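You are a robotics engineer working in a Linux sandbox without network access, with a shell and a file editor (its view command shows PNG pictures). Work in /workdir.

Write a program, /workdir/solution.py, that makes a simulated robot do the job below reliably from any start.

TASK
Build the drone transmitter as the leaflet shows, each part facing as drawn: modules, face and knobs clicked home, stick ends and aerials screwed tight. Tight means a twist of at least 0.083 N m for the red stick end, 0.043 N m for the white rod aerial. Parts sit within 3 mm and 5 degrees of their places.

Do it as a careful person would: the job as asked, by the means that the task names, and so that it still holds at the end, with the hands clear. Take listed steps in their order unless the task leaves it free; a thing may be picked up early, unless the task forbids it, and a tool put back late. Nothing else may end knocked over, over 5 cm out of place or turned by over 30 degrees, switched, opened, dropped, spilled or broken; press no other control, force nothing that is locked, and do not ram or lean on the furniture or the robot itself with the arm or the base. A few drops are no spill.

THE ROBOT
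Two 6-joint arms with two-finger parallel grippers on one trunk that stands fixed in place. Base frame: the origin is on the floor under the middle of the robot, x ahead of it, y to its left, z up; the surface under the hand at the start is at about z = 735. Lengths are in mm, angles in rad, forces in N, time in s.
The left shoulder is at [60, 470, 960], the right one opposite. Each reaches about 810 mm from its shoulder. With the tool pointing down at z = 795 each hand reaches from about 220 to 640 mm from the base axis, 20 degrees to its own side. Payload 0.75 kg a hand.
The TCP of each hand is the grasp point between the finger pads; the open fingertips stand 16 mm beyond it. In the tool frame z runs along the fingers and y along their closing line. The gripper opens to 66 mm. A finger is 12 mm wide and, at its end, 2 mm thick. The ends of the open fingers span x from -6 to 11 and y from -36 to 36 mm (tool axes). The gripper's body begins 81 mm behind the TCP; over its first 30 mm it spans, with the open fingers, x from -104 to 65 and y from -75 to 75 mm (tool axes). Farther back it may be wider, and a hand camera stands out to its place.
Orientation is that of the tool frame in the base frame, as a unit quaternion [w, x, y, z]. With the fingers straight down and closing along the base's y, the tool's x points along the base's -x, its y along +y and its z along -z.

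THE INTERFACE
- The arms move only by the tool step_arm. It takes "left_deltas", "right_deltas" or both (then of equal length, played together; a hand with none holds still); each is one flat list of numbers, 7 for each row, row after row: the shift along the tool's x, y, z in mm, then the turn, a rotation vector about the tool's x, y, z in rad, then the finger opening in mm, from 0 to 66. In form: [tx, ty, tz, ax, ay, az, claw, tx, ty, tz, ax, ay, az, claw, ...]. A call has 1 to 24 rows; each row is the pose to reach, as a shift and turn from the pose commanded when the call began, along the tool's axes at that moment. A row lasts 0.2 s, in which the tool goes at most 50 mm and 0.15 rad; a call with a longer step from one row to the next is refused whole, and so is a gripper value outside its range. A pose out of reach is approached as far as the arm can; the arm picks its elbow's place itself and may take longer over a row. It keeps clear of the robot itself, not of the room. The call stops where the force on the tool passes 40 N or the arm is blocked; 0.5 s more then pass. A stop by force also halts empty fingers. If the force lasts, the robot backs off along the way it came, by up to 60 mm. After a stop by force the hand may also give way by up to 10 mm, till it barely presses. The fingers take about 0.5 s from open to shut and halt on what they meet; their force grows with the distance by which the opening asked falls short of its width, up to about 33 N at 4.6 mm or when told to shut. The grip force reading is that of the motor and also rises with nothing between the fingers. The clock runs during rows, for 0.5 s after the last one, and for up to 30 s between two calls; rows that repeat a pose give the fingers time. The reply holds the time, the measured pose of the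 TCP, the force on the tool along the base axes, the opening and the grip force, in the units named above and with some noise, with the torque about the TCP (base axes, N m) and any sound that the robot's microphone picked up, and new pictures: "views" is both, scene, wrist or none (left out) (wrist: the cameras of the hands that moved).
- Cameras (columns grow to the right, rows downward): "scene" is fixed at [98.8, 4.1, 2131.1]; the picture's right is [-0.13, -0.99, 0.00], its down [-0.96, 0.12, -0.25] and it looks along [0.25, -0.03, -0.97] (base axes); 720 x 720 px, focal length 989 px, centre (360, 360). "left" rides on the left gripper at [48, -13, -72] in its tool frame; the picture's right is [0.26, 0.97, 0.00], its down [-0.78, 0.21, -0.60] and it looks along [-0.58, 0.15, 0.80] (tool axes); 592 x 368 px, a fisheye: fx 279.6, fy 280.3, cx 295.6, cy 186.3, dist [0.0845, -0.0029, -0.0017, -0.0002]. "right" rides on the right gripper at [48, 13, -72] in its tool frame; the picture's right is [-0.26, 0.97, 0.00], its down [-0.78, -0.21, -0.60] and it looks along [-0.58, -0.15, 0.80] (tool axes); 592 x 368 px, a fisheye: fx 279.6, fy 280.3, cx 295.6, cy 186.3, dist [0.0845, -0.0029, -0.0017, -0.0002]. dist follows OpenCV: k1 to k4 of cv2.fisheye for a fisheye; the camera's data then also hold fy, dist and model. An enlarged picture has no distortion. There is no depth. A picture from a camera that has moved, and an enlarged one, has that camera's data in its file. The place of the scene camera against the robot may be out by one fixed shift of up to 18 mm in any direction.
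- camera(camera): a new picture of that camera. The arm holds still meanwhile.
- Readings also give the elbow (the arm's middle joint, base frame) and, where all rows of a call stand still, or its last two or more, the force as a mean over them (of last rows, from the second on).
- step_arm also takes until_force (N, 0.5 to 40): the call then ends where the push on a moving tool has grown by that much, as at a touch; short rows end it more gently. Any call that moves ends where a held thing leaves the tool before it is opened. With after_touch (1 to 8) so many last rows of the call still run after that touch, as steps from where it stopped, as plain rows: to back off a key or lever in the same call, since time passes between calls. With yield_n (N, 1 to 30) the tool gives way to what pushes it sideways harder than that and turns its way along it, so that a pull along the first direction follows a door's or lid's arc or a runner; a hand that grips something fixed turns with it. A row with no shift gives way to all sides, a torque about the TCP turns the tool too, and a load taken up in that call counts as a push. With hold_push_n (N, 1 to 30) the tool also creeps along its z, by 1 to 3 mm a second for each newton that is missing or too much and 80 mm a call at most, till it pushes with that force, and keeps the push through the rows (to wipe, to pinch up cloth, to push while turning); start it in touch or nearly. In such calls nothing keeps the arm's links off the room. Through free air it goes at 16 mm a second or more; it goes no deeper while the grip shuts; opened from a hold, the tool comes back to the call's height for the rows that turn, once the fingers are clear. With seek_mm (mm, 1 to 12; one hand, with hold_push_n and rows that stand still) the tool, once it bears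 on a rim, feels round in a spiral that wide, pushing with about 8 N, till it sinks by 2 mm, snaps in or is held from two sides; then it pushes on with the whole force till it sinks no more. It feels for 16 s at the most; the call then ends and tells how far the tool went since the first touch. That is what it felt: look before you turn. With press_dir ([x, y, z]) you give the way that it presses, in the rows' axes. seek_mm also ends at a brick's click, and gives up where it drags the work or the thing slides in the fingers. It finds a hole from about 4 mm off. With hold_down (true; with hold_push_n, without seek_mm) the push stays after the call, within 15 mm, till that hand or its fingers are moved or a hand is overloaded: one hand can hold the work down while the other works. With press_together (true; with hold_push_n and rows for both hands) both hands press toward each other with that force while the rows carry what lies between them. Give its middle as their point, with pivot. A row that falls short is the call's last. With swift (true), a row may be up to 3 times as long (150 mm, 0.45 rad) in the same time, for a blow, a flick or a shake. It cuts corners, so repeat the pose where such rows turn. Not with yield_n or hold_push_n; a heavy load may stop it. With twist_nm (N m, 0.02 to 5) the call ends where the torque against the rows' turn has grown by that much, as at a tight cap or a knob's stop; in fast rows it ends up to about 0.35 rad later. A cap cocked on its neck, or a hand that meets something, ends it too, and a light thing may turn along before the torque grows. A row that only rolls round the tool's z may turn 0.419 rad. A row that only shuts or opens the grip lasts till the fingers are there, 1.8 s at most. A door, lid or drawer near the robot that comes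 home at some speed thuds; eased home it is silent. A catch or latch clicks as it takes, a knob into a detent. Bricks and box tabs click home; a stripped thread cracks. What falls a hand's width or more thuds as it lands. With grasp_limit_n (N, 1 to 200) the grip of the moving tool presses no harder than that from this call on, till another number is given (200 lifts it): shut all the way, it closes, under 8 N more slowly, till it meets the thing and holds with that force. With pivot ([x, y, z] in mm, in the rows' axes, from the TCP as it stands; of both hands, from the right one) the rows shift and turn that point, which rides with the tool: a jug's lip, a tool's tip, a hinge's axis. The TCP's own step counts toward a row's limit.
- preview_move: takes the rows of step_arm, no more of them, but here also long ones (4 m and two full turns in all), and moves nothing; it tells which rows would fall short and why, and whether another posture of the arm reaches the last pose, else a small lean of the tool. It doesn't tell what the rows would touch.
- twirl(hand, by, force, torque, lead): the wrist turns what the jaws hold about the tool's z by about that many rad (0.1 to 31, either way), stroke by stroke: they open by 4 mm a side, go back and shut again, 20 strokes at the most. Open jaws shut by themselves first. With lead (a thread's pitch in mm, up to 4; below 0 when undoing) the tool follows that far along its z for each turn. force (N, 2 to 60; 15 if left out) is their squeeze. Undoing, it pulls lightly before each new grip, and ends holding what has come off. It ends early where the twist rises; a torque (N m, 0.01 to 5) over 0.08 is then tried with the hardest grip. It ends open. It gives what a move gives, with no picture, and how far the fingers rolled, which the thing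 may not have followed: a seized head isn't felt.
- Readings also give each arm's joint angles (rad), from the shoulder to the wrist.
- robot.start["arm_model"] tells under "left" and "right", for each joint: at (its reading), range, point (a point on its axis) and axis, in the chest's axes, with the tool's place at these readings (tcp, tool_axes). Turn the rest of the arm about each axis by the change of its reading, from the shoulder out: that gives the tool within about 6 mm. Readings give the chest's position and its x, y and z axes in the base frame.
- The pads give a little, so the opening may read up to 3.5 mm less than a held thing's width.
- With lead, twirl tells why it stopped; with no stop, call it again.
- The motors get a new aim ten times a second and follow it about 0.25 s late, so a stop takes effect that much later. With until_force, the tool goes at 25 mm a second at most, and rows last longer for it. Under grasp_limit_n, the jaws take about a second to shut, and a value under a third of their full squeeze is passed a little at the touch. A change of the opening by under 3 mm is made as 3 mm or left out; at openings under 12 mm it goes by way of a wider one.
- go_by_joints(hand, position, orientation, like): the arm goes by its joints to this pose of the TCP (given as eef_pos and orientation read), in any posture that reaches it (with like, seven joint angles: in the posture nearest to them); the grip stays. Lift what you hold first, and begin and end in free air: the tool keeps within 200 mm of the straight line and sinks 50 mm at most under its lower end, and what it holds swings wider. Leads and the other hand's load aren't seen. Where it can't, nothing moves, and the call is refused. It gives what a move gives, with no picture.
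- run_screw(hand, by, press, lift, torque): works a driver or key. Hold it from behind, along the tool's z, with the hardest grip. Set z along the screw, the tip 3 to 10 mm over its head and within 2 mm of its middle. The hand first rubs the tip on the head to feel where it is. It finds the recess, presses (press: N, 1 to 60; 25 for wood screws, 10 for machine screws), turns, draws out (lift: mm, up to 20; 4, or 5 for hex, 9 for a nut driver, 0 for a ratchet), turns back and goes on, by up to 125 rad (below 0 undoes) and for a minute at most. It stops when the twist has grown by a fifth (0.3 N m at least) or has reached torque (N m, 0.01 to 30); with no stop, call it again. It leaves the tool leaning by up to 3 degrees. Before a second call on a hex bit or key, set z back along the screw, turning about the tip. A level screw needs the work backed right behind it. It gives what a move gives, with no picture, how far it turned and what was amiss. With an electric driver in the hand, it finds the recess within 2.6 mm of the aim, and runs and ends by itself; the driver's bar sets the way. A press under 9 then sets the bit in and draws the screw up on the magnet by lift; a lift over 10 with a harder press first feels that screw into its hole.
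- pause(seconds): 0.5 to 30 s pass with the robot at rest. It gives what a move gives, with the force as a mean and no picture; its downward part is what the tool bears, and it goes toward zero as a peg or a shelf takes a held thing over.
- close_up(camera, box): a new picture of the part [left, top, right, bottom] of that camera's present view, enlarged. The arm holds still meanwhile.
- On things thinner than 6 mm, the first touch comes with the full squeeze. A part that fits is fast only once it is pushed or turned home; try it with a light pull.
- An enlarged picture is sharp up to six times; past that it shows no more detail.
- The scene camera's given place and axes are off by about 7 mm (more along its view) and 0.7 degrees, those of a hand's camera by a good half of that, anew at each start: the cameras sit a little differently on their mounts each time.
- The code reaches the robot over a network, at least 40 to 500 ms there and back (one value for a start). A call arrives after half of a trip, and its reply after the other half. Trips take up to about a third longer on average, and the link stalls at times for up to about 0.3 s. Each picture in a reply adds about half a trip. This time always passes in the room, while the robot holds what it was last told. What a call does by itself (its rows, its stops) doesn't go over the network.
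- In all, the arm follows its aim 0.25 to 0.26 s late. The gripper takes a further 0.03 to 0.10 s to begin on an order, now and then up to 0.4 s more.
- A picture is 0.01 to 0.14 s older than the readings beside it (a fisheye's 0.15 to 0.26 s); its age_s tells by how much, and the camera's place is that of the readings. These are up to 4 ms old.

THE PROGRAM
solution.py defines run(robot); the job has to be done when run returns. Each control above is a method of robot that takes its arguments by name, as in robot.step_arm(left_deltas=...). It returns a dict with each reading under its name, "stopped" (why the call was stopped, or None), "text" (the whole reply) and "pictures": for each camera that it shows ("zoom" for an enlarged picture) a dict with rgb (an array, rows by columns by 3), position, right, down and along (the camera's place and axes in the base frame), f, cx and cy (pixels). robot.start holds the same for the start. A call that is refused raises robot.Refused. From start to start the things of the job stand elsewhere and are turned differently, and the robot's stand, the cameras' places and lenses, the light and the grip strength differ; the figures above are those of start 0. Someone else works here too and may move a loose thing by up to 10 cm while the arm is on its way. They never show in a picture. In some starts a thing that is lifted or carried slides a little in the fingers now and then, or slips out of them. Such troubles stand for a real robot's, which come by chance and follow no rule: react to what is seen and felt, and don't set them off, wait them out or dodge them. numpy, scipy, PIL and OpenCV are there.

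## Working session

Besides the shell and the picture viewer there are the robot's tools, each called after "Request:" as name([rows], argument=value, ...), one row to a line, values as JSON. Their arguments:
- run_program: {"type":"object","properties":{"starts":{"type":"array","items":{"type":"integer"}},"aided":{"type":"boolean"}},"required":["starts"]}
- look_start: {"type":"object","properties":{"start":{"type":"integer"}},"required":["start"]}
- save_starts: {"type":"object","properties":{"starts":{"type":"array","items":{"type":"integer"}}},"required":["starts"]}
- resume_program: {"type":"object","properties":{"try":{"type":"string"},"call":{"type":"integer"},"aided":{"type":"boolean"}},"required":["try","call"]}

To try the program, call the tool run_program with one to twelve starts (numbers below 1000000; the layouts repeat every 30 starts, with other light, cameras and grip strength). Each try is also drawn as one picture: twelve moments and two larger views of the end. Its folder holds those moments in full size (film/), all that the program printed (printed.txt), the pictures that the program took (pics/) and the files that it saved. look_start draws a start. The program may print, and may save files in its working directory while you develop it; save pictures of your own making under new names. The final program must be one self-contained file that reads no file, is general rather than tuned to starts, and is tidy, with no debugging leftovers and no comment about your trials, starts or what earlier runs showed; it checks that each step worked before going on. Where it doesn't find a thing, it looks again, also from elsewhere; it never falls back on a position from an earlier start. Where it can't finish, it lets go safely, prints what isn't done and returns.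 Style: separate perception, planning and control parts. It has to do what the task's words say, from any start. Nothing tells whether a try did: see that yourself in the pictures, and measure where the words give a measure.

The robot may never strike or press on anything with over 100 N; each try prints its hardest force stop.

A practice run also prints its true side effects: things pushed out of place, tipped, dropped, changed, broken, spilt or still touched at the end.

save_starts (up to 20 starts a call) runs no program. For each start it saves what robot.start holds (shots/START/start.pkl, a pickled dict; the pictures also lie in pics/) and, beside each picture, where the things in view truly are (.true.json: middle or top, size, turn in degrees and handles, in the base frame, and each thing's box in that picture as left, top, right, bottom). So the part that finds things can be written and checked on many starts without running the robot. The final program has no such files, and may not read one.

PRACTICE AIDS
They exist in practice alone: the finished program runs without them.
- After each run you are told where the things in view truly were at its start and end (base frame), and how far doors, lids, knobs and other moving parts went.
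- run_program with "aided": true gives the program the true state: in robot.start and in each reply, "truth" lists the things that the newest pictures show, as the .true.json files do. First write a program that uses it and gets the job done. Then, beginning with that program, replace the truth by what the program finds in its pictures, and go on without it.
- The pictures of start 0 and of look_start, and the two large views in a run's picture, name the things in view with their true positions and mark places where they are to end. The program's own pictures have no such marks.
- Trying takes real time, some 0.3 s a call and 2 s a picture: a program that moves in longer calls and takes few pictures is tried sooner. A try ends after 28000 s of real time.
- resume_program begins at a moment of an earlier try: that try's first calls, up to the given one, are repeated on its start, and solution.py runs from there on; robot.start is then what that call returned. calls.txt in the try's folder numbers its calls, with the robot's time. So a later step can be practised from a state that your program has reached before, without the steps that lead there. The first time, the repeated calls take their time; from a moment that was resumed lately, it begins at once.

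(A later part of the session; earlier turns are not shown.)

```bash
cd /workdir && cat src/62_grasps.py
```

```text
# =============================================================================
# Planning: how to take a part, and where to put it
# =============================================================================

RELEASE_ROOM = 7.0  # how much wider than a part the fingers open to let go of it


@dataclass
class Holds:
    """Ways to grip one thing: the tool in the thing's frame, widths, openings on the way there, and costs."""
    tools: np.ndarray
    widths: np.ndarray
    openings: np.ndarray
    costs: np.ndarray

    def __getitem__(self, index):
        return Holds(self.tools[index], self.widths[index], self.openings[index], self.costs[index])


def ways_to_take(arm, thing, things, most_lean=None, skews=(0.0,)):
    """The holds with which an arm can take a thing where it lies, the best first.

    With most_lean they are exact ones that lean no more; a skew turns the hand off the gripped faces.
    """
    tools, widths, costs = thing.kind.holds
    placed = thing.T @ tools
    keep = (np.abs(placed[:, 2, 1]) < 0.13) & (lean_of(placed) < MOST_LEAN)
    if most_lean is not None:
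        keep &= (lean_of(tools) < most_lean + 0.01) & (costs < ROUGH)
    index, skew, room = (x.ravel() for x in np.meshgrid(np.flatnonzero(keep), skews, (15, 8)))
    placed, widths = placed[index], widths[index]
    pinches = placed[:, :3, :3] @ PINCH + placed[:, :3, 3]
    placed[:, :3, :3] = about(2, skew) @ placed[:, :3, :3]
    placed[:, :3, 3] = pinches - placed[:, :3, :3] @ PINCH
    openings = np.minimum((widths + 12 * np.abs(np.sin(skew))) / np.cos(skew) + room, FULL_GAP)
    costs = costs[index] + 1.5 * (room < 10) + (lean_of(placed) / (35 * DEG)) ** 2 + 12 * np.abs(skew)

    costs += np.maximum(strain(arm, placed), strain(arm, backed(placed, 70)))
    if np.isfinite(costs).any():
        points = hand_at(placed, openings)
        own = Terrain([thing], points[:, HAND_SIDES != 0])
        lifts = np.maximum((own.under(0) + 1 - own.above).max(1), TABLE_Z + 1.5 - points[..., 2].min(1))
        costs[lifts > 3.5] = np.inf
        placed[:, 2, 3] += np.maximum(lifts, 0)
        costs += crowding(hand_at(placed, openings), things, thing)
    return Holds(inverse(thing.T) @ placed, widths, openings, costs)[np.argsort(costs)[:np.isfinite(costs).sum()]]


def leaving_costs(arm, tools, widths, things):
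    """The cost of letting go of a part at poses (n, 4, 4) of the tool."""
    costs = strain(arm, tools)
    rounded = np.c_[np.round(tools[:, :3].reshape(-1, 12), 1), widths] + 0.0
    reached = np.flatnonzero(np.isfinite(costs))
    _, first, same = np.unique(rounded[reached], axis=0, return_index=True, return_inverse=True)
    points = hand_at(tools[reached[first]], np.minimum(widths[reached[first]] + RELEASE_ROOM, FULL_GAP))
    costs[reached] += crowding(points, things)[same.ravel()]
    return costs


def seating_costs(arm, kind, seat, tools, widths, things):
    """For each hold (rows) and each of the part's like turns (columns), the cost of seating it so."""
    placed = (seat @ kind.turns)[None] @ tools[:, None]
    costs = leaving_costs(arm, placed.reshape(-1, 4, 4), np.repeat(widths, len(kind.turns)), things)
    return costs.reshape(placed.shape[:2]) + (lean_of(tools)[:, None] / (14 * DEG)) ** 2


def plan_fitting(arm, thing, seat, things):
    """The best hold with which an arm takes a thing straight to its seat, or None."""
    kind = thing.kind
    if not thing.upright:
        return None
    holds = ways_to_take(arm, thing, things, 0 if kind.twist else 46 * DEG)
    if len(holds.costs) == 0:
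        return None
    others = [other for other in things if other is not thing]
    holds.costs += seating_costs(arm, kind, seat, holds.tools, holds.widths, others).min(1)
    return holds[holds.costs.argmin()] if np.isfinite(holds.costs.min()) else None


@dataclass
class Move:
    """An arm is to take a thing with a hold and leave it at a pose."""
    cost: float
    arm: object
    thing: Thing
    hold: Holds
    goal: np.ndarray


def any_ways_to_take(arm, thing, things):
    holds = ways_to_take(arm, thing, things)
    if len(holds.costs) and holds.costs[0] < 4:
        return holds
    return ways_to_take(arm, thing, things, skews=np.arange(-30, 31, 15) * DEG)


def free_spots(scene, thing, things, shoulder):
    """Places with room for a thing, and what they cost the arm at a shoulder that has to take it from there."""
    spots, room = scene.cells[::4, ::4].reshape(-1, 2), scene.room(things)[::4, ::4].ravel() - thing.kind.radius
    distance = norm(spots - shoulder[:2])
    costs = np.minimum((np.maximum(distance - 520, 0) / 35) ** 2, 6 + distance / 200)
    costs += (np.maximum(330 - distance, 0) / 50) ** 2 + (22 / np.maximum(room, 1)) ** 2
    costs += norm(spots - thing.middle[:2]) / 400
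    return spots[room > 12], costs[room > 12]


def clear_of_table(resting, tools, widths, least):
    """Which holds of a resting thing have level fingers and a hand that stays so high above the table."""
    tools = resting @ tools
    clear = (np.abs(tools[:, 2, 1]) < 0.13) & (lean_of(tools) < MOST_LEAN)
    clear[clear] = hand_at(tools[clear], widths[clear])[..., 2].min(1) > TABLE_Z + least
    return clear


def best_holds_at(arm, goals, tools, openings, costs, things):
    """For each goal of a thing, which hold suits an arm best there, and its cost."""
    placed = goals[:, None] @ tools
    costs = costs + np.maximum(strain(arm, placed), strain(arm, backed(placed, 70)))
    rows, best = np.arange(len(goals)), costs.argmin(1)
    return best, costs[rows, best] + crowding(hand_at(placed[rows, best], openings[best]), things)


def righting_costs(arm, kind, resting, goals, things):
    """What it will cost an arm to stand a thing up that is left at each of these goals."""
    if resting[2, 2] > 0.5:
        return 0.0
    tools, widths, _ = kind.holds
    both = clear_of_table(resting, tools, widths, -2) & clear_of_table(kind.resting(EZ, np.eye(3)), tools, widths, 1)
    if not both.any():
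        return 25.0
    return 9 + np.minimum(best_holds_at(arm, goals, tools[both], widths[both] + 15, 0, things)[1], 9)


def plan_ferry(arms, fitter, thing, scene, keep_free=()):
    """The best move that brings a thing nearer to standing upright within easy reach of the fitting arm."""
    kind, moves = thing.kind, []
    others = scene.besides(thing)
    spots, spot_costs = free_spots(scene, thing, others + list(keep_free), fitter.chain.shoulder)
    for arm in arms:
        holds = any_ways_to_take(arm, thing, scene.things)
        beyond = np.maximum(norm(spots - arm.chain.shoulder[:2]) - 600, 0)
        chosen = np.argsort(spot_costs + (beyond / 60) ** 2)
        chosen = np.r_[chosen[:16], chosen[16:160:9]]
        for rest, _ in kind.rests:
            resting = kind.resting(np.zeros(3), rest)
            usable = holds[np.flatnonzero(clear_of_table(resting, holds.tools, holds.widths, 1))[:24]]
            if len(usable.costs) == 0 or len(chosen) == 0:
                continue
            goals = np.array([flat_pose(*spot, 0, k * np.pi / 6) @ resting for spot in spots[chosen] for k in range(12)])
            turning = 1 - ((goals[:, None] @ usable.tools)[..., :3, 0] * (thing.T @ usable.tools)[:, :3, 0]).sum(-1)
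            best, costs = best_holds_at(arm, goals, usable.tools, usable.openings, usable.costs + 0.3 * turning, others)
            costs += np.repeat(spot_costs[chosen], 12) + righting_costs(fitter, kind, resting, goals, others)
            moves.append(Move(costs.min(), arm, thing, usable[best[costs.argmin()]], goals[costs.argmin()]))
    return min((move for move in moves if np.isfinite(move.cost)), key=lambda move: move.cost, default=None)


def in_the_way(arms, thing, things):
    """A loose neighbour without which a thing could be taken, or None."""
    for other in sorted(things, key=lambda other: norm(other.middle - thing.middle))[1:5]:
        rest = [each for each in things if each is not other]
        if other.kind in LEAFLET_ORDER and any(len(any_ways_to_take(arm, thing, rest).costs) for arm in arms):
            return other
    return None


BASE_CORNERS = np.array([(-85, -70, 0), (85, -70, 0), (85, 70, 0), (51, 91, 0), (-51, 91, 0), (-85, 70, 0)])
SEAT_POINTS = np.array([seat[:3, 3] for kind in LEAFLET_ORDER for seat in kind.seats])


def slide(start, goals, fraction):
    """Poses on the way along the table from a start to goals (..., 4, 4)."""
    turns = wrap(np.arctan2(goals[..., 1, 0], goals[..., 0, 0]) - yaw_of(start))
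    between = goals.copy()
    between[..., :3, :3] = about(2, yaw_of(start) + fraction * turns)
    between[..., :3, 3] = start[:3, 3] + fraction * (goals[..., :3, 3] - start[:3, 3])
    return between


def gaps_to_base(sites, thing):
    """The distance of a thing from the base's outline at each of many sites."""
    kind = thing.kind
    points = apply(thing.T, kind.hull[::1 + len(kind.hull) // 24])[:, :2] if kind.radius > 35 else thing.middle[None, :2]
    local = (points - sites[:, None, :2, 3]) @ sites[:, :2, :2]
    body, lugs = (norm(np.maximum(np.abs(local - middle) - half, 0)).min(1)
                  for middle, half in (((0, 0), (63, 48)), ((0, 40), (29, 29))))
    return np.minimum(body, lugs) - 22 - (0 if kind.radius > 35 else kind.radius)


def site_costs(sites, scene, shoulder):
    """How badly the base stands at each site for the fitting arm."""
    seats, corners = (points @ sites[:, :3, :3].transpose(0, 2, 1) + sites[:, None, :3, 3]
                      for points in (SEAT_POINTS, BASE_CORNERS))
    distances = norm(seats[..., :2] - shoulder[:2])
    costs = np.maximum(distances.max(1) - 525, 0) / 7 + np.maximum(distances.max(1) - 570, 0) / 2
    costs += np.maximum(290 - distances.min(1), 0) / 10 + np.maximum(sites[:, 1, 3] + 170, 0) / 40
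    return costs + 50 * (on_map(scene.room([]), corners) < 10).any(1)


def plan_site(arms, fitter, scene):
    """A slide of the base to a better site and the things that have to make way for it, or None."""
    base = scene.base
    others = scene.besides(base)
    sites = np.array([base.T] + [flat_pose(x, y, TABLE_Z, yaw_of(base.T) + k * 15 * DEG)
                                 for x in range(300, 560, 15) for y in range(-360, 30, 15) for k in range(-4, 5)])
    costs = site_costs(sites, scene, fitter.chain.shoulder)
    way = [slide(base.T, sites, fraction) for fraction in np.linspace(0.1, 1, 8)]
    blocks = []
    for thing in others:
        gaps = np.array([gaps_to_base(step, thing) for step in way])
        present = gaps_to_base(sites[:1], thing)[0]
        blocks.append((gaps.min(0) < min(10, present - 2)) | (gaps[-1] < min(16, present - 2)))
        costs[blocks[-1]] += np.inf if thing.kind in (HOLDER, AERIAL) else 1.2 + thing.kind.radius / 40
        costs += np.maximum(45 - gaps[-1], 0) / 12 * (thing.kind is AERIAL)
    costs[1:] += 2 + norm(sites[1:, :3, 3] - base.T[:3, 3]) / 150 + 0.7 * norm(sites[1:, :3, 0] - base.T[:3, 0])
    best, made_way = Move(costs[0], None, base, None, base.T), []
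    for arm in arms:
        holds = ways_to_take(arm, base, [base])[:40]
        hopeful = np.flatnonzero(costs < best.cost)
        at_goal = 0.4 * (holds.costs + strain(arm, sites[hopeful, None] @ holds.tools)).min(1, initial=np.inf)
        order = np.argsort(costs[hopeful] + at_goal)[:60]
        for k, least in zip(hopeful[order], (costs[hopeful] + at_goal)[order]):
            if least >= best.cost:
                break
            blockers = [thing for thing, block in zip(others, blocks) if block[k]]
            tools = np.array([base.T] + [step[k] for step in way[1::2]])[:, None] @ holds.tools
            points = np.concatenate([hand_at(step, holds.openings) for step in tools], 1)
            totals = costs[k] + 0.4 * (holds.costs + strain(arm, tools).max(0))
            totals += crowding(points, scene.besides(base, *blockers))
            if totals.min() < best.cost:
                best, made_way = Move(totals.min(), arm, base, holds[totals.argmin()], sites[k]), blockers
    return (best, made_way) if best.arm else None


def clearance(thing, tool, opening):
    """How far above its gripping pose the tool has to stay for the fingertips to clear a thing, with some to spare."""
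    tips = Terrain([thing], hand_at(tool[None], [opening])[0, HAND_POINTS[:, 2] > FINGERTIP - 1])
    return max((tips.under(12) - tips.above).max(), 0) + 6


def squared(grasp, hold):
    """A thing's pose in the tool's frame once the shutting fingers have centred it and turned it to their faces."""
    closing = grasp[:3, :3] @ hold[:3, 1]
    R = rot(turn_between(closing, EY)) @ grasp[:3, :3]
    spot = apply(hold, PINCH)
    return pose(apply(grasp, spot) * (1, 0, 1) - R @ spot, R)


def in_fingers(tool, grasp, kind, slack):
    """The estimate for a held thing, which may have slid along the pads and turned between them."""
    T = tool @ grasp
    estimate = within(T, [slack, 0.3, slack], [0.012, 0.02 * slack, 0.012], tool)
    lever = carried(apply(tool, PINCH), T[:3, 3])
    spin = np.eye(6)
    spin[3:, 3:] -= np.outer(T[:3, 2], T[:3, 2]) * (not kind.period)
    return Estimate(T, spin @ lever @ estimate.cov @ lever.T @ spin + 1e-9 * np.eye(6))


def laid_flat(T, like):
    """A pose at the place and yaw of one and at the height and tilt of another."""
    turn = rotvec(T @ inverse(like))[2]
    return pose((*T[:2, 3], like[2, 3]), rot(EZ * turn) @ like[:3, :3])
```

```bash
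cd /workdir && cat src/70_arm.py src/80_job.py
```

```text
# =============================================================================
# Control: one arm with its gripper and camera
# =============================================================================

ROW_SHIFT, ROW_TURN, MOST_ROWS = 45.0, 0.135, 24
FRICTION = np.array([0.003, 0.017, 0.008, 0.005, 0.005, 0.005])  # how far a joint's aim leads it when it slides
DROOP = np.array([0, -0.012, 0, 0, 0, 0])  # aim less reading, in the middle of the friction
GIVE = 1e-3 / np.array([110, 200, 250, 30, 55, 20])  # rad of lead for each N mm of torque
POSE_WEIGHTS = np.array([1, 1, 1, 45, 45, 45])  # mm that count as much as a mm or a rad of error
WIDE_BOX = [86, 0, 506, 368]


class Arm:
    """Moves the tool to true poses in spite of soft joints that stick."""

    def __init__(self, robot, side):
        start = robot.start
        self.robot, self.side = robot, side
        self.chain = Chain(start["arm_model"][side], np.array(start["chest position"]))
        self.lens = start["pictures"][side]
        self.calibration = Calibration(self.chain, self.joints_read(start))
        self.clicked = False  # whether something has been heard to snap home
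        self.read(start)
        self.mount = self.stated_mount = inverse(self.chain.forward(self.q)) @ View(self.lens).read
        self.load, self.grasp = None, None  # the thing in the fingers, and its pose in the tool's frame
        self.aim = self.q.copy()  # the joints as commanded
        self.opening = FULL_GAP
        self.failures = []  # poses of the tool at which something went wrong
        self.mat_colour = View(self.lens).mat_colour

    @property
    def q(self):
        return self.calibration.q

    @property
    def tool(self):
        return self.calibration.tool(self.q)

    def joints_read(self, reply):
        w, x, y, z = reply[self.side + "_orientation"]
        return self.chain.refine(np.array(reply[self.side + "_joint angles"])[MOVING_JOINTS] * self.chain.signs,
                                 pose(reply[self.side + "_eef_pos"], Rotation.from_quat([x, y, z, w]).as_matrix()))

    def read(self, reply):
        self.reply = reply
        self.gap = reply[self.side + "_finger_gap"]
        self.force = np.array(reply[self.side + "_contact_force"])
        self.clicked |= any(line.startswith("heard") and ("snap" in line or "click" in line)
                            for line in reply["text"].splitlines())
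        self.calibration.track(self.joints_read(reply))
        return reply

    def send(self, poses, **options):
        """One call with rows through these poses, which are given as the readings give them; False if it fell short."""
        back = inverse(self.chain.forward(self.aim))
        rows = [[*(back @ T)[:3, 3], *rotvec(back @ T), self.opening] for T in poses]
        reply = self.read(self.robot.step_arm(**{self.side + "_deltas": np.ravel(rows).tolist()}, **options))
        done = not reply["stopped"] and not any("out of reach" in name for name in reply)
        self.aim = self.chain.joints(poses[-1]) if done else self.q + DROOP
        return done

    def follow(self, aims, pace=1.0, **options):
        """Runs through joint aims in rows that are short enough; False if it was stopped."""
        poses, last = [], self.aim
        for aim in aims:
            step = difference(self.chain.forward(aim), self.chain.forward(last))
            turn = max(norm(step[3:]), np.abs(aim - last).max())
            count = int(1.1 * max(norm(step[:3]) / ROW_SHIFT, turn / ROW_TURN) / pace) + 1
            poses += [self.chain.forward(last + (aim - last) * k / count) for k in range(1, count + 1)]
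            last = aim
        return all(self.send(poses[first:first + MOST_ROWS], **options) for first in range(0, len(poses), MOST_ROWS))

    def step_joints(self, step):
        """Moves the joints by a small step; those with none are left in the middle of their friction."""
        before, lead = self.q, np.sign(step) * FRICTION
        done = self.follow([before + step + DROOP + lead])
        moved = self.q - before
        doubt = self.q + DROOP + np.sign(moved) * FRICTION - self.aim
        self.aim = self.aim + np.where(np.abs(moved) > 0.002, 0.5 * doubt, -0.3 * lead) * done
        return done

    def glide(self, poses, pace=1.0, **options):
        """Moves through true poses of the tool; each joint's aim leads it by its friction."""
        goals = np.array([self.q] + [self.calibration.joints(T) for T in poses])
        steps = np.diff(goals, axis=0)
        leads = np.where(np.abs(steps) > 0.002, np.sign(steps), 0) * FRICTION
        done = self.follow(goals[1:] + DROOP + leads, pace, **options)
        if done:
            self.aim = np.where(np.abs(steps[-1]) > 2 * FRICTION, self.q + DROOP + leads[-1], self.aim)
        return done

    def miss(self, T, point):
        """The nudge that a point of the tool lacks to its place under the pose T."""
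        return difference(T @ pose(point), self.tool @ pose(point))

    def jacobian_at(self, point):
        return carried(self.tool[:3, 3], apply(self.tool, point)) @ self.calibration.jacobian()

    def settle(self, T, point=(0, 0, FINGERTIP), across=0.6, upright=1.5, turn=0.9 * DEG, yaw=0.9 * DEG, tries=14):
        """Small steps until a point of the tool is in place; the light wrist takes the last of them."""
        weights = POSE_WEIGHTS * (1, 1, 0.3, 1, 1, 1)
        for _ in range(tries):
            miss = self.miss(T, point)
            if norm(miss[:2]) < across and abs(miss[2]) < upright and (np.abs(miss[3:]) < (turn, turn, yaw)).all():
                return True
            J = self.jacobian_at(point)
            step = np.linalg.solve(J.T * weights ** 2 @ J + np.diag([1e3] * 3 + [1] * 3), J.T * weights ** 2 @ miss)
            heavy = J[:, :3] * step[:3]
            sideways = np.abs(step[0]) * norm(J[:2, 0]) > 0.5 * turn * self.chain.hand
            in_plane = abs(miss[2]) > 0.8 * upright or abs(step[1:3].sum() + step[4]) + abs(
                norm(heavy[:2, 1:].sum(1)) / self.chain.hand) > 0.7 * turn
            step[:3] *= np.array([sideways, in_plane, in_plane]) & (np.abs(step[:3]) > 0.0012)
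            light = J[:, 3:] * weights[:, None]
            step[3:] = np.linalg.solve(light.T @ light + np.eye(3), light.T @ (weights * (miss - J[:, :3] @ step[:3])))
            step[3:] *= np.abs(step[3:]) > np.array([0.55 * across / self.chain.hand] * 2 + [0.5 * yaw])
            before = self.q  # DEV
            if not self.step_joints(step):
                break
            log('    settle', miss, 'step', 1000 * step[None], 'got', 1000 * (self.q - before)[None], level=3)  # DEV
        return False

    def press(self, goal, point, most, guided=0.0, enough=lambda: False):
        """Lowers a point of the tool toward its place, pushing with up to so many N where it is held up.

        Waist and elbow rest, and the push is shared out among the joints so that it acts straight down.
        Less than guided mm above its place, it lets the work steer it. Returns how far above its place it stays.
        """
        force, stalls, waits, height = 0.0, 0, 0, -self.miss(goal, point)[2]
        for _ in range(30):
            wanted = self.miss(goal, point) * (height > guided)
            waits = waits + 1 if norm(wanted[:2]) > 0.8 and force < 5 and waits < 2 else 0
            wanted[2], joints = (0, [3, 4, 5]) if waits else (-2, [1, 3, 4, 5])
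            J, step = self.jacobian_at(point), np.zeros(6)
            step[joints] = np.linalg.lstsq(J[:, joints] * POSE_WEIGHTS[:, None], wanted * POSE_WEIGHTS, rcond=None)[0]
            start = self.q + DROOP + np.sign(step) * (np.abs(step) > 0.0012) * FRICTION - force * GIVE * J[2]
            stopped = not self.follow([start, start + step])
            sunk, height = height + self.miss(goal, point)[2], -self.miss(goal, point)[2]
            log('  press f %.0f' % force, 'height %.1f' % height, 'miss', self.miss(goal, point), 'F', self.force, 'gap', self.gap, 'wait', waits, level=1)  # DEV
            stalls = stalls + 1 if force >= most and sunk < 0.3 else 0
            if stopped or enough() or height < -4 or stalls > (height > 1):
                break
            if not waits:
                force = np.clip(force + (2 - sunk) * (0.9 if force < 3 else 2.5), -3, most)
        return height

    def wiggle(self):
        """Circles and twists the tool a little while it keeps up its push."""
        angles = np.linspace(0, 4 * np.pi, 17)
        ways = np.c_[np.zeros((17, 3)), np.sin(angles), np.cos(angles), np.sin(1.5 * angles)]
        self.follow(self.aim + 0.022 * np.sin(angles / 4)[:, None] * ways)

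    def roll(self, spin, push=0.0):
        """Turns the tool about its own axis till its last joint reads spin, pushing with so many N."""
        start = self.q + DROOP - push * GIVE * self.calibration.jacobian()[2]
        angles = np.linspace(start[5], spin, int(abs(spin - start[5]) / (0.3 if push else 0.4)) + 2)
        return self.send([self.chain.forward(np.r_[start[:5], angle]) for angle in angles])

    @property
    def twist(self):
        """The torque that holds against a roll of the tool."""
        return -np.array(self.reply[self.side + "_torque"]) @ self.tool[:3, 2]

    def relax(self):
        self.follow([self.q + DROOP])

    def grip(self, opening, **options):
        self.opening = float(np.clip(opening, 0, FULL_GAP))
        self.follow([self.q + DROOP], **options)

    def box_around(self, points, margin):
        """The box in the camera's own wide-angle picture that holds these points."""
        local = apply(inverse(self.tool @ self.mount), points)
        angle = np.arctan2(norm(local[:, :2]), local[:, 2])
        radius = angle * np.polyval([*self.lens["dist"][::-1], 1], angle ** 2) * self.lens["f"]
        pixels = unit(local[:, :2]) * radius[:, None] + (self.lens["cx"], self.lens["cy"])
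        size = np.array(self.lens["rgb"].shape[1::-1])
        low, high = np.clip(pixels.min(0) - margin, 0, size), np.clip(pixels.max(0) + margin, 0, size)
        middle, half = np.clip((low + high) / 2, 30, size - 30), max((high - low).max() / 2, 32)
        return np.r_[np.maximum(middle - half, 0), np.minimum(middle + half, size)].astype(int).tolist()

    def look(self, points=None, margin=12):
        """A wide view, which also improves the calibration, or an enlarged one of some points."""
        box = WIDE_BOX if points is None else self.box_around(points, margin)
        view = View(self.robot.close_up(camera=self.side, box=box)["pictures"]["zoom"], self.mat_colour)
        self.calibration.track(self.chain.refine(self.q, view.read @ inverse(self.stated_mount)))
        view.hand = fingers_mesh(self.gap).moved(inverse(self.mount))
        view.T, cov = self.calibration.camera(self.mount)
        view.located = False
        if points is None:
            found = locate_on_grid(view, cov)
            if found:
                self.calibration.learn(self.mount, *found)
                view.T, view.located, self.mat_colour = self.tool @ self.mount, True, view.mat_colour
        if self.load:
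            self.load.T = self.tool @ self.grasp
        return view

    def find_mount(self):
        """Sets the camera's true place on the gripper by the outline of the fingers; True if it is sure."""
        view = View(self.robot.close_up(camera=self.side, box=WIDE_BOX)["pictures"]["zoom"])
        view.T = self.stated_mount
        fingers, best = fingers_mesh(self.gap), Estimate(np.eye(4), None)
        for shift in (0, -5, 5, 0):
            start = pose(best.T[:3, 3] + EZ * shift)
            found = fit(view, fingers, within(start, 3.5, 0.005), least_contrast=0.6)
            best = max(best, found, key=lambda estimate: estimate.support)
        self.mount = inverse(best.T) @ self.stated_mount
        return best.support > 0.7


# =============================================================================
# The job
# =============================================================================

STATIONS = [(460, 120), (370, 0), (320, 160), (320, 380), (460, 380), (600, 380), (600, 120)]
STEPS = [(kind, seat) for kind in LEAFLET_ORDER for seat in kind.seats]
MOST_ATTEMPTS = 16
EASY_FIT = 4.5  # a part that costs more to fit from where it lies is first brought nearer


class Stuck(Exception):
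    """The job cannot go on."""


class Job:
    """Finds the parts, brings the base within the right arm's easy reach, and fits them in the leaflet's order."""

    def __init__(self, robot):
        self.scene = Scene()
        self.fitter, self.helper = self.workers = [Worker(robot, side, self.scene) for side in ("right", "left")]
        self.ferried = set()
        self.site = None  # where the base was found to stand well
        self.done = 0  # how many of the steps are finished

    def use(self, worker):
        """Gets the other arm out of the way."""
        for other in self.workers:
            if other is not worker:
                other.park()
        return worker

    def scan_at(self, worker, point, distance, facing=None, any_rest=False):
        goal = viewpoint(worker, np.array([*point[:2], TABLE_Z]), distance, facing)
        if goal is not None:
            self.use(worker).travel(goal)
            worker.scan(any_rest)

    def survey(self):
        """Finds the cameras' true places on the hands, and looks over the whole table."""
        for worker in self.workers:
            worker.park()
        for worker in self.workers:
            side = np.sign(worker.chain.shoulder[1])
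            if worker is self.helper:
                worker.calibration.share_stand(self.fitter.calibration)
            self.use(worker).travel(viewpoint(worker, np.array([460, side * 120, TABLE_Z]), 350, 0.0))
            sure = worker.find_mount()
            log('mount', sure, difference(worker.mount, worker.stated_mount))  # DEV
            for x, y in STATIONS:
                self.scan_at(worker, (x, side * y), 350, 0.0)
        log('lacking', [kind.name for kind in self.scene.lacking()])  # DEV

    def search(self):
        """Looks for the things that are not known: first where the arm is, then all over, from changing places."""
        for attempt in range(3):
            for worker in sorted(self.workers, key=lambda worker: worker.parked):
                side = np.sign(worker.chain.shoulder[1])
                here = [] if worker.parked else [worker.tool[:3, 3]]
                stations = [np.array([x + 45 * attempt, side * (y + 60 * attempt - 60)]) for x, y in STATIONS]
                for point in here + sorted(stations, key=lambda point: norm(point - worker.tool[:2, 3])):
                    if not self.scene.lacking():
                        return
                    self.scan_at(worker, point, 330 - 30 * attempt, any_rest=True)
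        if self.scene.lacking():
            raise Stuck(f"the {self.scene.lacking()[0].name} cannot be found")

    def ferry(self, thing, keep_free=()):
        move = plan_ferry(self.workers, self.fitter, thing, self.scene, keep_free)
        if move is None:
            neighbour = in_the_way(self.workers, thing, self.scene.things)
            move = neighbour and plan_ferry(self.workers, self.fitter, neighbour, self.scene, [*keep_free, neighbour])
        if move is None:
            raise Stuck(f"the {thing.kind.name} cannot be taken")
        worker = self.use(move.arm)
        worker.take(move.thing, move.hold)
        worker.lift()
        worker.leave(move.goal)
        self.ferried.add(move.thing)

    def place_base(self):
        """One step toward having the base at a good site; True once it is."""
        base = self.scene.base
        if self.site is not None and norm(base.middle - self.site) < 25:
            return True
        plan = plan_site(self.workers, self.fitter, self.scene)
        if plan is None:
            self.site = base.middle
            return True
        move, blockers = plan
        log('site', move.arm.side, move.goal[:2, 3], 'cost %.1f' % move.cost, [thing.kind.name for thing in blockers])  # DEV
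        track = [Thing(BASE, slide(base.T, move.goal, fraction)) for fraction in np.linspace(0, 1, 6)]
        for thing in blockers:
            self.ferry(thing, track)
        worker = self.use(move.arm)
        worker.take(move.thing, move.hold)
        worker.drag(move.goal)
        return False

    def fit_part(self, kind, seat):
        """One step toward having a part in a seat; True once it is."""
        scene = self.scene
        things = sorted(scene.all_of(kind), key=lambda thing: (not thing.upright, norm(thing.middle - self.fitter.chain.shoulder)))
        for thing in things:
            hold = plan_fitting(self.fitter, thing, scene.base.T @ seat, scene.things)
            if hold and (hold.costs < EASY_FIT or thing in self.ferried):
                worker = self.use(self.fitter)
                worker.take(thing, hold)
                worker.lift()
                worker.insert(seat)
                return True
        self.ferry(things[0])
        return False

    def recover(self):
        """After a setback: puts back what a hand still holds, and looks at the place again."""
        for worker in self.workers:
            if not worker.parked:
                if worker.load:
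                    worker.leave(worker.taken_from)
                self.scan_at(worker, apply(worker.tool, PINCH), 300, any_rest=True)

    def persist(self, step, *arguments):
        """Repeats a step until it is done, with everything found and the base at a good site."""
        setback = None
        for _ in range(MOST_ATTEMPTS):
            try:
                if setback:
                    self.recover()
                setback = None
                self.search()
                checkpoint(self)  # DEV
                if self.place_base() and step(*arguments):
                    return
            except Setback as error:
                setback = error
                log('SETBACK', setback)  # DEV
        raise Stuck(setback or "the same step was tried too often")

    def build(self):
        self.survey()
        for kind, seat in STEPS[self.done:]:
            self.persist(self.fit_part, kind, seat)
            if kind.clicks and not self.fitter.clicked:
                self.persist(self.fitter.push_home, kind, seat)
            if kind.thread:
                self.persist(self.fitter.tighten, kind, seat)
            self.done += 1

    def stand_clear(self):
        """Puts down what a hand holds and takes both hands away from the work."""
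        for worker in sorted(self.workers, key=lambda worker: worker.parked):
            with suppress(Setback, worker.robot.Refused):
                if worker.load:
                    worker.leave(worker.taken_from)
            with suppress(Setback, worker.robot.Refused):
                worker.park()


def run(robot):
    job = Job(robot)
    try:
        job.build()
        print("The transmitter is built.")
    except (Stuck, Setback, robot.Refused) as reason:
        print(f"Stopped: {reason}. Not done:", ", ".join(kind.name for kind, _ in STEPS[job.done:]))
    job.stand_clear()
```

```bash
cd /workdir && cat src/75_worker.py
```

```text
# =============================================================================
# Control: looking for things, taking them, leaving them, fitting them
# =============================================================================

SPIN_LIMIT, LAST_STROKE = 2.7, 0.55
TWIST_MARGIN, FIRM_READINGS = 0.045, 2  # a part is tight once so many readings pass its twist by this much (N m)


class Setback(Exception):
    """A step did not go as planned; the job looks again and plans anew."""


class Worker(Arm):
    """An arm that handles the things of a scene."""

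    def __init__(self, robot, side, scene):
        super().__init__(robot, side)
        self.scene = scene
        self.parked = False
        self.taken_from, self.held_gap = None, 0.0
        self.unturned = 0.0  # how far the part that was last started on a thread has yet to turn

    def look(self, points=None, margin=12):
        view = super().look(points, margin)
        view.mat_map = self.scene.mat
        return view

    def go(self, poses, pace=1.0):
        done = self.glide(poses, pace)
        self.check_load()
        if not done:
            raise Setback("the arm was stopped")

    def travel(self, goal):
        self.parked = False
        self.go(route(self, goal, self.scene.besides(self.load)))

    def straight(self, goal, pace=0.35):
        step = difference(goal, self.tool)
        count = 1 + int(norm(step[:3]) / 12)
        self.go([nudged(self.tool, step * k / count) for k in range(1, count + 1)], pace)

    def park(self):
        if not self.parked:
            self.travel(pose(self.chain.shoulder + (300, 0, 60), TOOL_DOWN))
        self.parked = True

    def check_load(self):
        if self.load and self.gap < self.held_gap - 2.5:
            lost, self.load = self.load, None
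            self.scene.forget(lost)
            raise Setback(f"the {lost.kind.name} slipped out")

    def scan(self, any_rest=False):
        """Brings the scene up to date with what can be seen from here."""
        scene, view = self.scene, self.look()
        if not view.located:
            return
        scene.note_mat(view)
        for thing in scene.things:
            if thing is not self.load and has_gone(view, thing):
                log('gone', thing.kind.name)  # DEV
                scene.forget(thing)
        tried = []
        while True:
            blobs = [blob for blob in find_blobs(view, scene.things) if blob.whole and scene.expected(blob.middle)
                     and all(norm(blob.middle - point) > 3 for point in tried)]
            if not blobs:
                break
            blob = max(blobs, key=lambda blob: blob.area)
            tried.append(blob.middle)
            zoom = self.look(blob.corners, 8)
            if zoom.inside(zoom.project(blob.corners), -25).all():
                thing = identify(zoom, blob, scene.expected(blob.middle), scene.around(blob.middle, 90), any_rest)
                log('blob', blob.middle, int(blob.area), thing and (thing.kind.name, thing.middle, yaw_of(thing.T) / DEG), level=1)  # DEV
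                if thing:
                    scene.add(thing)

    def locate(self, thing, shift):
        """Measures where a thing stands, if that is within some mm of where it should."""
        scene = self.scene
        view = self.look(apply(thing.T, thing.kind.hull), 8 + 4 * shift)
        others = scene.around(thing.middle, 60, thing)
        if thing.kind is scene.assembly:
            prior = on_table(thing.T, shift, shift / 150)
            found = fit(view, thing.kind.mesh, prior, others)
            log('  base support %.2f' % found.support, difference(found.T, thing.T), level=1)  # DEV
            keep('base', view, thing.kind, prior, found, others)  # DEV
            T = found.T if found.support > 0.3 else None
        else:
            T = refind(view, thing, others, shift)
            log('  locate', thing.kind.name, T is not None and difference(T, thing.T), level=1)  # DEV
        if T is None:
            scene.forget(thing)
            raise Setback(f"the {thing.kind.name} is not where it was")
        thing.T = T

    def take(self, thing, hold):
        """Grips a thing where it lies; a hold that goes wrong is shunned from then on."""
        log('take', self.side, thing.kind.name, thing.middle, 'lean %.0f' % (lean_of(thing.T @ hold.tools) / DEG), 'cost %.1f' % hold.costs)  # DEV
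        self.failures.append(thing.T @ hold.tools)
        self.reach_for(thing, hold)
        self.grip(0, grasp_limit_n=200)
        log('  gap %.1f of %.1f' % (self.gap, hold.widths), self.miss(thing.T @ hold.tools, PINCH), level=1)  # DEV
        if not -4.5 < self.gap - hold.widths < 2.5:
            self.grip(hold.openings)
            self.withdraw()
            raise Setback(f"the {thing.kind.name} was not gripped well")
        self.failures.pop()
        self.load, self.taken_from, self.held_gap = thing, thing.T, self.gap
        self.grasp = squared(inverse(self.tool) @ thing.T, hold.tools)

    def reach_for(self, thing, hold):
        """Brings the open fingers around a thing, measuring its place twice on the way."""
        planned = thing.T

        def tool(height=0.0):
            return backed(thing.T @ hold.tools, height)

        self.opening = hold.openings
        self.travel(tool(CARRY_HEIGHT))
        self.look()
        self.locate(thing, 3.0)
        if norm(rotvec(thing.T @ inverse(planned))) > 0.25 or norm(thing.T[:3, 3] - planned[:3, 3]) > 15:
            raise Setback(f"the {thing.kind.name} lies otherwise")
        self.straight(tool(clearance(thing, tool(), hold.openings)))
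        self.look()
        self.locate(thing, 1.5)
        if norm(rotvec(thing.T @ inverse(planned))) > 0.4:
            raise Setback(f"the {thing.kind.name} lies otherwise")
        self.settle(tool(clearance(thing, tool(), hold.openings)), across=1.0, upright=3, turn=2 * DEG, yaw=2 * DEG)
        self.straight(tool(1.0))
        self.settle(tool(), across=0.7, upright=1.0, turn=1.2 * DEG, yaw=1.5 * DEG, tries=8)
        log('  at grip', self.miss(tool(), PINCH), level=1)  # DEV
        if norm(self.miss(tool(), PINCH)[:3]) > 4:
            self.withdraw()
            raise Setback(f"the fingers do not get around the {thing.kind.name}")

    def lift(self):
        self.straight(shifted(self.tool, EZ * 12))
        self.straight(shifted(self.tool, EZ * 25), 0.6)
        self.measure_load(self.look(apply(self.tool @ self.grasp, self.load.kind.hull), 20), 2.0)

    def measure_load(self, view, slack):
        """Measures how the load sits in the fingers."""
        kind = self.load.kind
        prior = in_fingers(self.tool, self.grasp, kind, slack)
        hand, view.hand = view.hand, fingers_mesh(self.gap).moved(inverse(self.mount))
        others = self.scene.around(self.load.middle, 60, self.load)
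        found = fit(view, kind.mesh, prior, others)
        view.hand = hand
        grasp = inverse(self.tool) @ found.T
        log('  load support %.2f' % found.support, difference(grasp, self.grasp), level=1)  # DEV
        keep('load', view, kind, prior, found, others)  # DEV
        if found.support > 0.3:
            self.grasp, self.load.T = grasp, found.T

    def foot(self):
        """The lowest end of the load, in the tool's frame."""
        return self.grasp[:3, 3]

    def let_go(self):
        self.relax()
        self.load.T, self.load = self.tool @ self.grasp, None
        self.grip(self.held_gap + RELEASE_ROOM + 2)

    def withdraw(self):
        self.straight(backed(self.tool, 20))
        self.straight(backed(self.tool, CARRY_HEIGHT - 20), 0.8)

    def leave(self, goal):
        """Puts the load down at a pose on the table."""
        thing = self.load
        log('leave', thing.kind.name, goal[:3, 3], goal[2, 2])  # DEV
        self.travel(shifted(goal, EZ * CARRY_HEIGHT) @ inverse(self.grasp))
        self.look()
        self.straight(shifted(goal, EZ * 10) @ inverse(self.grasp), 0.6)
        self.look()
        self.measure_load(self.look(apply(self.load.T, thing.kind.hull), 20), 2.0)
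        tool = goal @ inverse(self.grasp)
        self.settle(shifted(tool, EZ * 4), self.foot(), across=2.0, turn=1.5 * DEG, yaw=4 * DEG)
        self.press(tool, self.foot(), 4)
        self.let_go()
        self.withdraw()
        thing.T = laid_flat(thing.T, goal)
        self.look()
        self.locate(thing, 2.0)

    def drag(self, site):
        """Slides the gripped base over the table to a site."""
        scene, start = self.scene, self.scene.base.T
        log('drag', start[:3, 3], site[:3, 3])  # DEV
        count = 2 + int(norm(site[:3, 3] - start[:3, 3]) / 20)
        self.go([shifted(slide(start, site, k / count), EZ * 3) @ inverse(self.grasp) for k in range(count + 1)], 0.4)
        self.press(site @ inverse(self.grasp), PINCH, 3, np.inf)
        self.let_go()
        self.withdraw()
        scene.base.T = laid_flat(scene.base.T, site)
        self.look()
        self.locate(scene.base, 6.0)

    def align(self, seat, height):
        """Brings the load so high above a seat, watching both."""
        scene, kind = self.scene, self.load.kind
        yaw = max(0.6 / kind.radius, 0.4 * DEG) if kind.period else 4 * DEG
        for _ in range(6):
            self.settle(shifted(scene.base.T @ seat, EZ * height) @ inverse(self.grasp), self.foot(), yaw=min(yaw, 1.5 * DEG))
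            view = self.look(np.r_[apply(self.tool @ self.grasp, kind.hull), apply(scene.base.T @ seat, kind.hull)], 45)
            self.measure_load(view, 1.0)
            prior = on_table(scene.base.T, 1.2, 0.004)
            found = fit(view, scene.assembly.mesh, prior, [self.load.mesh])
            keep('base', view, scene.assembly, prior, found, [self.load.mesh])  # DEV
            log('  base support %.2f' % found.support, difference(found.T, scene.base.T), level=1)  # DEV
            if found.support > 0.3:
                scene.base.T = found.T
            miss = self.miss(shifted(scene.base.T @ seat, EZ * height) @ inverse(self.grasp), self.foot())
            log('  align', miss, level=1)  # DEV
            if norm(miss[:2]) < 0.8 and abs(miss[2]) < 2 and norm(miss[3:5]) < 1.8 * DEG and abs(miss[5]) < 1.3 * yaw:
                break

    def insert(self, seat):
        """Sets the load into a seat of the base, presses it home or starts it on its thread, and lets go."""
        scene, base, thing, kind = self.scene, self.scene.base, self.load, self.load.kind
        costs = seating_costs(self, kind, base.T @ seat, inverse(self.grasp)[None], [self.held_gap + 2], scene.besides(thing))
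        log('insert', kind.name, seat[:3, 3], 'cost %.1f' % costs.min())  # DEV
        seat = seat @ kind.turns[costs.argmin()]

        def tool(height):
            return shifted(base.T @ seat, EZ * height) @ inverse(self.grasp)

        def enters():
            height = self.press(tool(0), self.foot(), 6, gate - 2.5)
            self.check_load()
            return height < max(3.6, 1.5 + kind.thread * THREAD_LEAD)

        self.travel(tool(kind.gates[-1] + 45))
        self.look()
        self.locate(base, 3.0)
        self.clicked = False
        for gate in kind.gates:
            self.straight(tool(gate + 5), 0.5)
            self.look()
            self.align(seat, gate + 3)
        for _ in range(4):
            if enters():
                break
            log('  WIGGLE')  # DEV
            self.wiggle()
            if enters():
                break
            log('  AGAIN')  # DEV
            self.straight(tool(gate + 5))
            self.align(seat, gate + 3)
        else:
            raise Setback(f"the {kind.name} does not go in")
        if kind.clicks and not self.clicked:
            self.press(tool(0), self.foot(), 22, np.inf, lambda: self.clicked)
        self.unturned = kind.thread
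        if kind.thread:
            self.stroke(kind)
        self.let_go()
        self.withdraw()
        self.look()
        miss = self.inspect(thing, seat, self.unturned * THREAD_LEAD)
        if not (self.clicked or kind.thread) and (norm(miss[:2]) > 2.5 or miss[2] > 4 or norm(miss[3:]) > 4.5 * DEG):
            raise Setback(f"the {kind.name} does not sit in its place")
        scene.join_to_base(thing, seat)

    def inspect(self, thing, seat, height=0.0):
        """Measures where a thing is that should be so high above a seat; returns how far off it is."""
        base = self.scene.base
        thing.T = shifted(base.T @ seat, EZ * height)
        view = self.look(apply(thing.T, thing.kind.hull), 50)
        first = fit(view, base.kind.mesh, on_table(base.T, 1.5, 0.006), [thing.mesh])
        base.T = first.T
        place = shifted(base.T @ seat, EZ * height)
        prior = within(place, [1, 1, 2.5], [0.02, 0.02, 0.02 * bool(thing.kind.period)])
        found = fit(view, thing.kind.mesh, prior, [base.mesh])
        thing.T = found.T
        keep('inspect', view, thing.kind, prior, found, [base.mesh])  # DEV
        log('inspect', thing.kind.name, 'support %.2f %.2f' % (first.support, found.support), difference(found.T, place), 'clicked', self.clicked)  # DEV
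        return difference(found.T, place)

    def hover(self, spot, height, opening):
        """Brings the upright hand over a spot (a pose in the base's frame); returns the tool's pose with its tips there."""
        base = self.scene.base
        upright = np.array([flat_pose(0, 0, FINGERTIP, yaw) @ pose(rotation=TOOL_DOWN) for yaw in np.arange(24) * 15 * DEG])
        tools = base.T @ spot @ upright
        costs = strain(self, tools) + crowding(hand_at(tools, np.full(24, opening)), self.scene.besides(base))
        tool = spot @ upright[costs.argmin()]
        self.opening = opening
        self.travel(backed(base.T @ tool, height))
        self.look()
        self.locate(base, 3.0)
        return tool

    def push_home(self, kind, seat):
        """Presses a part with the fingertips until it clicks."""
        base, tips = self.scene.base, np.array([3.2, 0, FINGERTIP])
        log('push home', kind.name)  # DEV
        tool = self.hover(seat @ pose((*kind.grips[0][0][:2], kind.mesh.high[2])), 45, 8) @ pose(-tips * EX)
        self.straight(backed(base.T @ tool, 8))
        self.look()
        self.locate(base, 1.5)
        self.settle(backed(base.T @ tool, 6), across=1.0, turn=1.5 * DEG, yaw=10 * DEG)
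        height = self.press(base.T @ tool, tips, 31, 4, lambda: self.clicked)
        self.relax()
        self.withdraw()
        return self.clicked or height < -1.5

    def stroke(self, kind):
        """Turns the gripped part down its thread: as far as the wrist goes, but only in small steps near the end.

        Returns how many of these steps met more than the twist that the part needs.
        """
        spin, firm = self.q[5], 0
        if self.unturned > LAST_STROKE:
            self.roll(min(spin + self.unturned - 0.15, SPIN_LIMIT), 5)
        else:
            for angle in np.linspace(0, LAST_STROKE, 7)[1:]:
                self.roll(spin + angle, 5)
                firm += self.twist > kind.twist + TWIST_MARGIN
                log('  twist %.2f' % self.twist, level=1)  # DEV
                if firm == FIRM_READINGS:
                    break
        self.unturned -= self.q[5] - spin
        return firm

    def tighten(self, kind, seat):
        """Screws a part down that is on its thread, with a new grip for each stroke; True once it withstands its twist."""
        base, ((_, _, height), _, width, _) = self.scene.base, kind.grips[0]
        spot = seat @ pose(EZ * (height + PINCH[2] - FINGERTIP))

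        def tool():
            upright = base.T @ spot @ pose(EZ * (FINGERTIP + max(self.unturned, 0) * THREAD_LEAD), TOOL_DOWN)
            spun = upright @ flat_pose(0, 0, 0, self.q[5] - self.calibration.joints(upright)[5])
            return spun @ pose(-PINCH * EX * (self.unturned <= LAST_STROKE))  # the last strokes need the pads' middle

        self.hover(spot, kind.mesh.high[2] - height + 30, width + 14)
        self.straight(backed(tool(), 3))
        firm = 0
        for _ in range(20):
            self.roll(-SPIN_LIMIT if self.unturned > LAST_STROKE else min(self.q[5], SPIN_LIMIT - 1))
            self.look()
            self.locate(base, 2.0)
            self.settle(tool(), PINCH * EZ, across=0.7, upright=1.2, turn=1.2 * DEG, yaw=np.inf)
            self.grip(0, grasp_limit_n=kind.squeeze)
            gripped = self.gap > width - 3
            if gripped:
                firm += self.stroke(kind)
            log('  stroke left %.2f firm %d' % (self.unturned, firm), 'gap', self.gap, self.miss(tool(), PINCH * EZ)[:3])  # DEV
            self.relax()
            self.grip(width + 9)
            if firm >= FIRM_READINGS or not gripped:
                break
        self.withdraw()
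        return firm >= FIRM_READINGS
```

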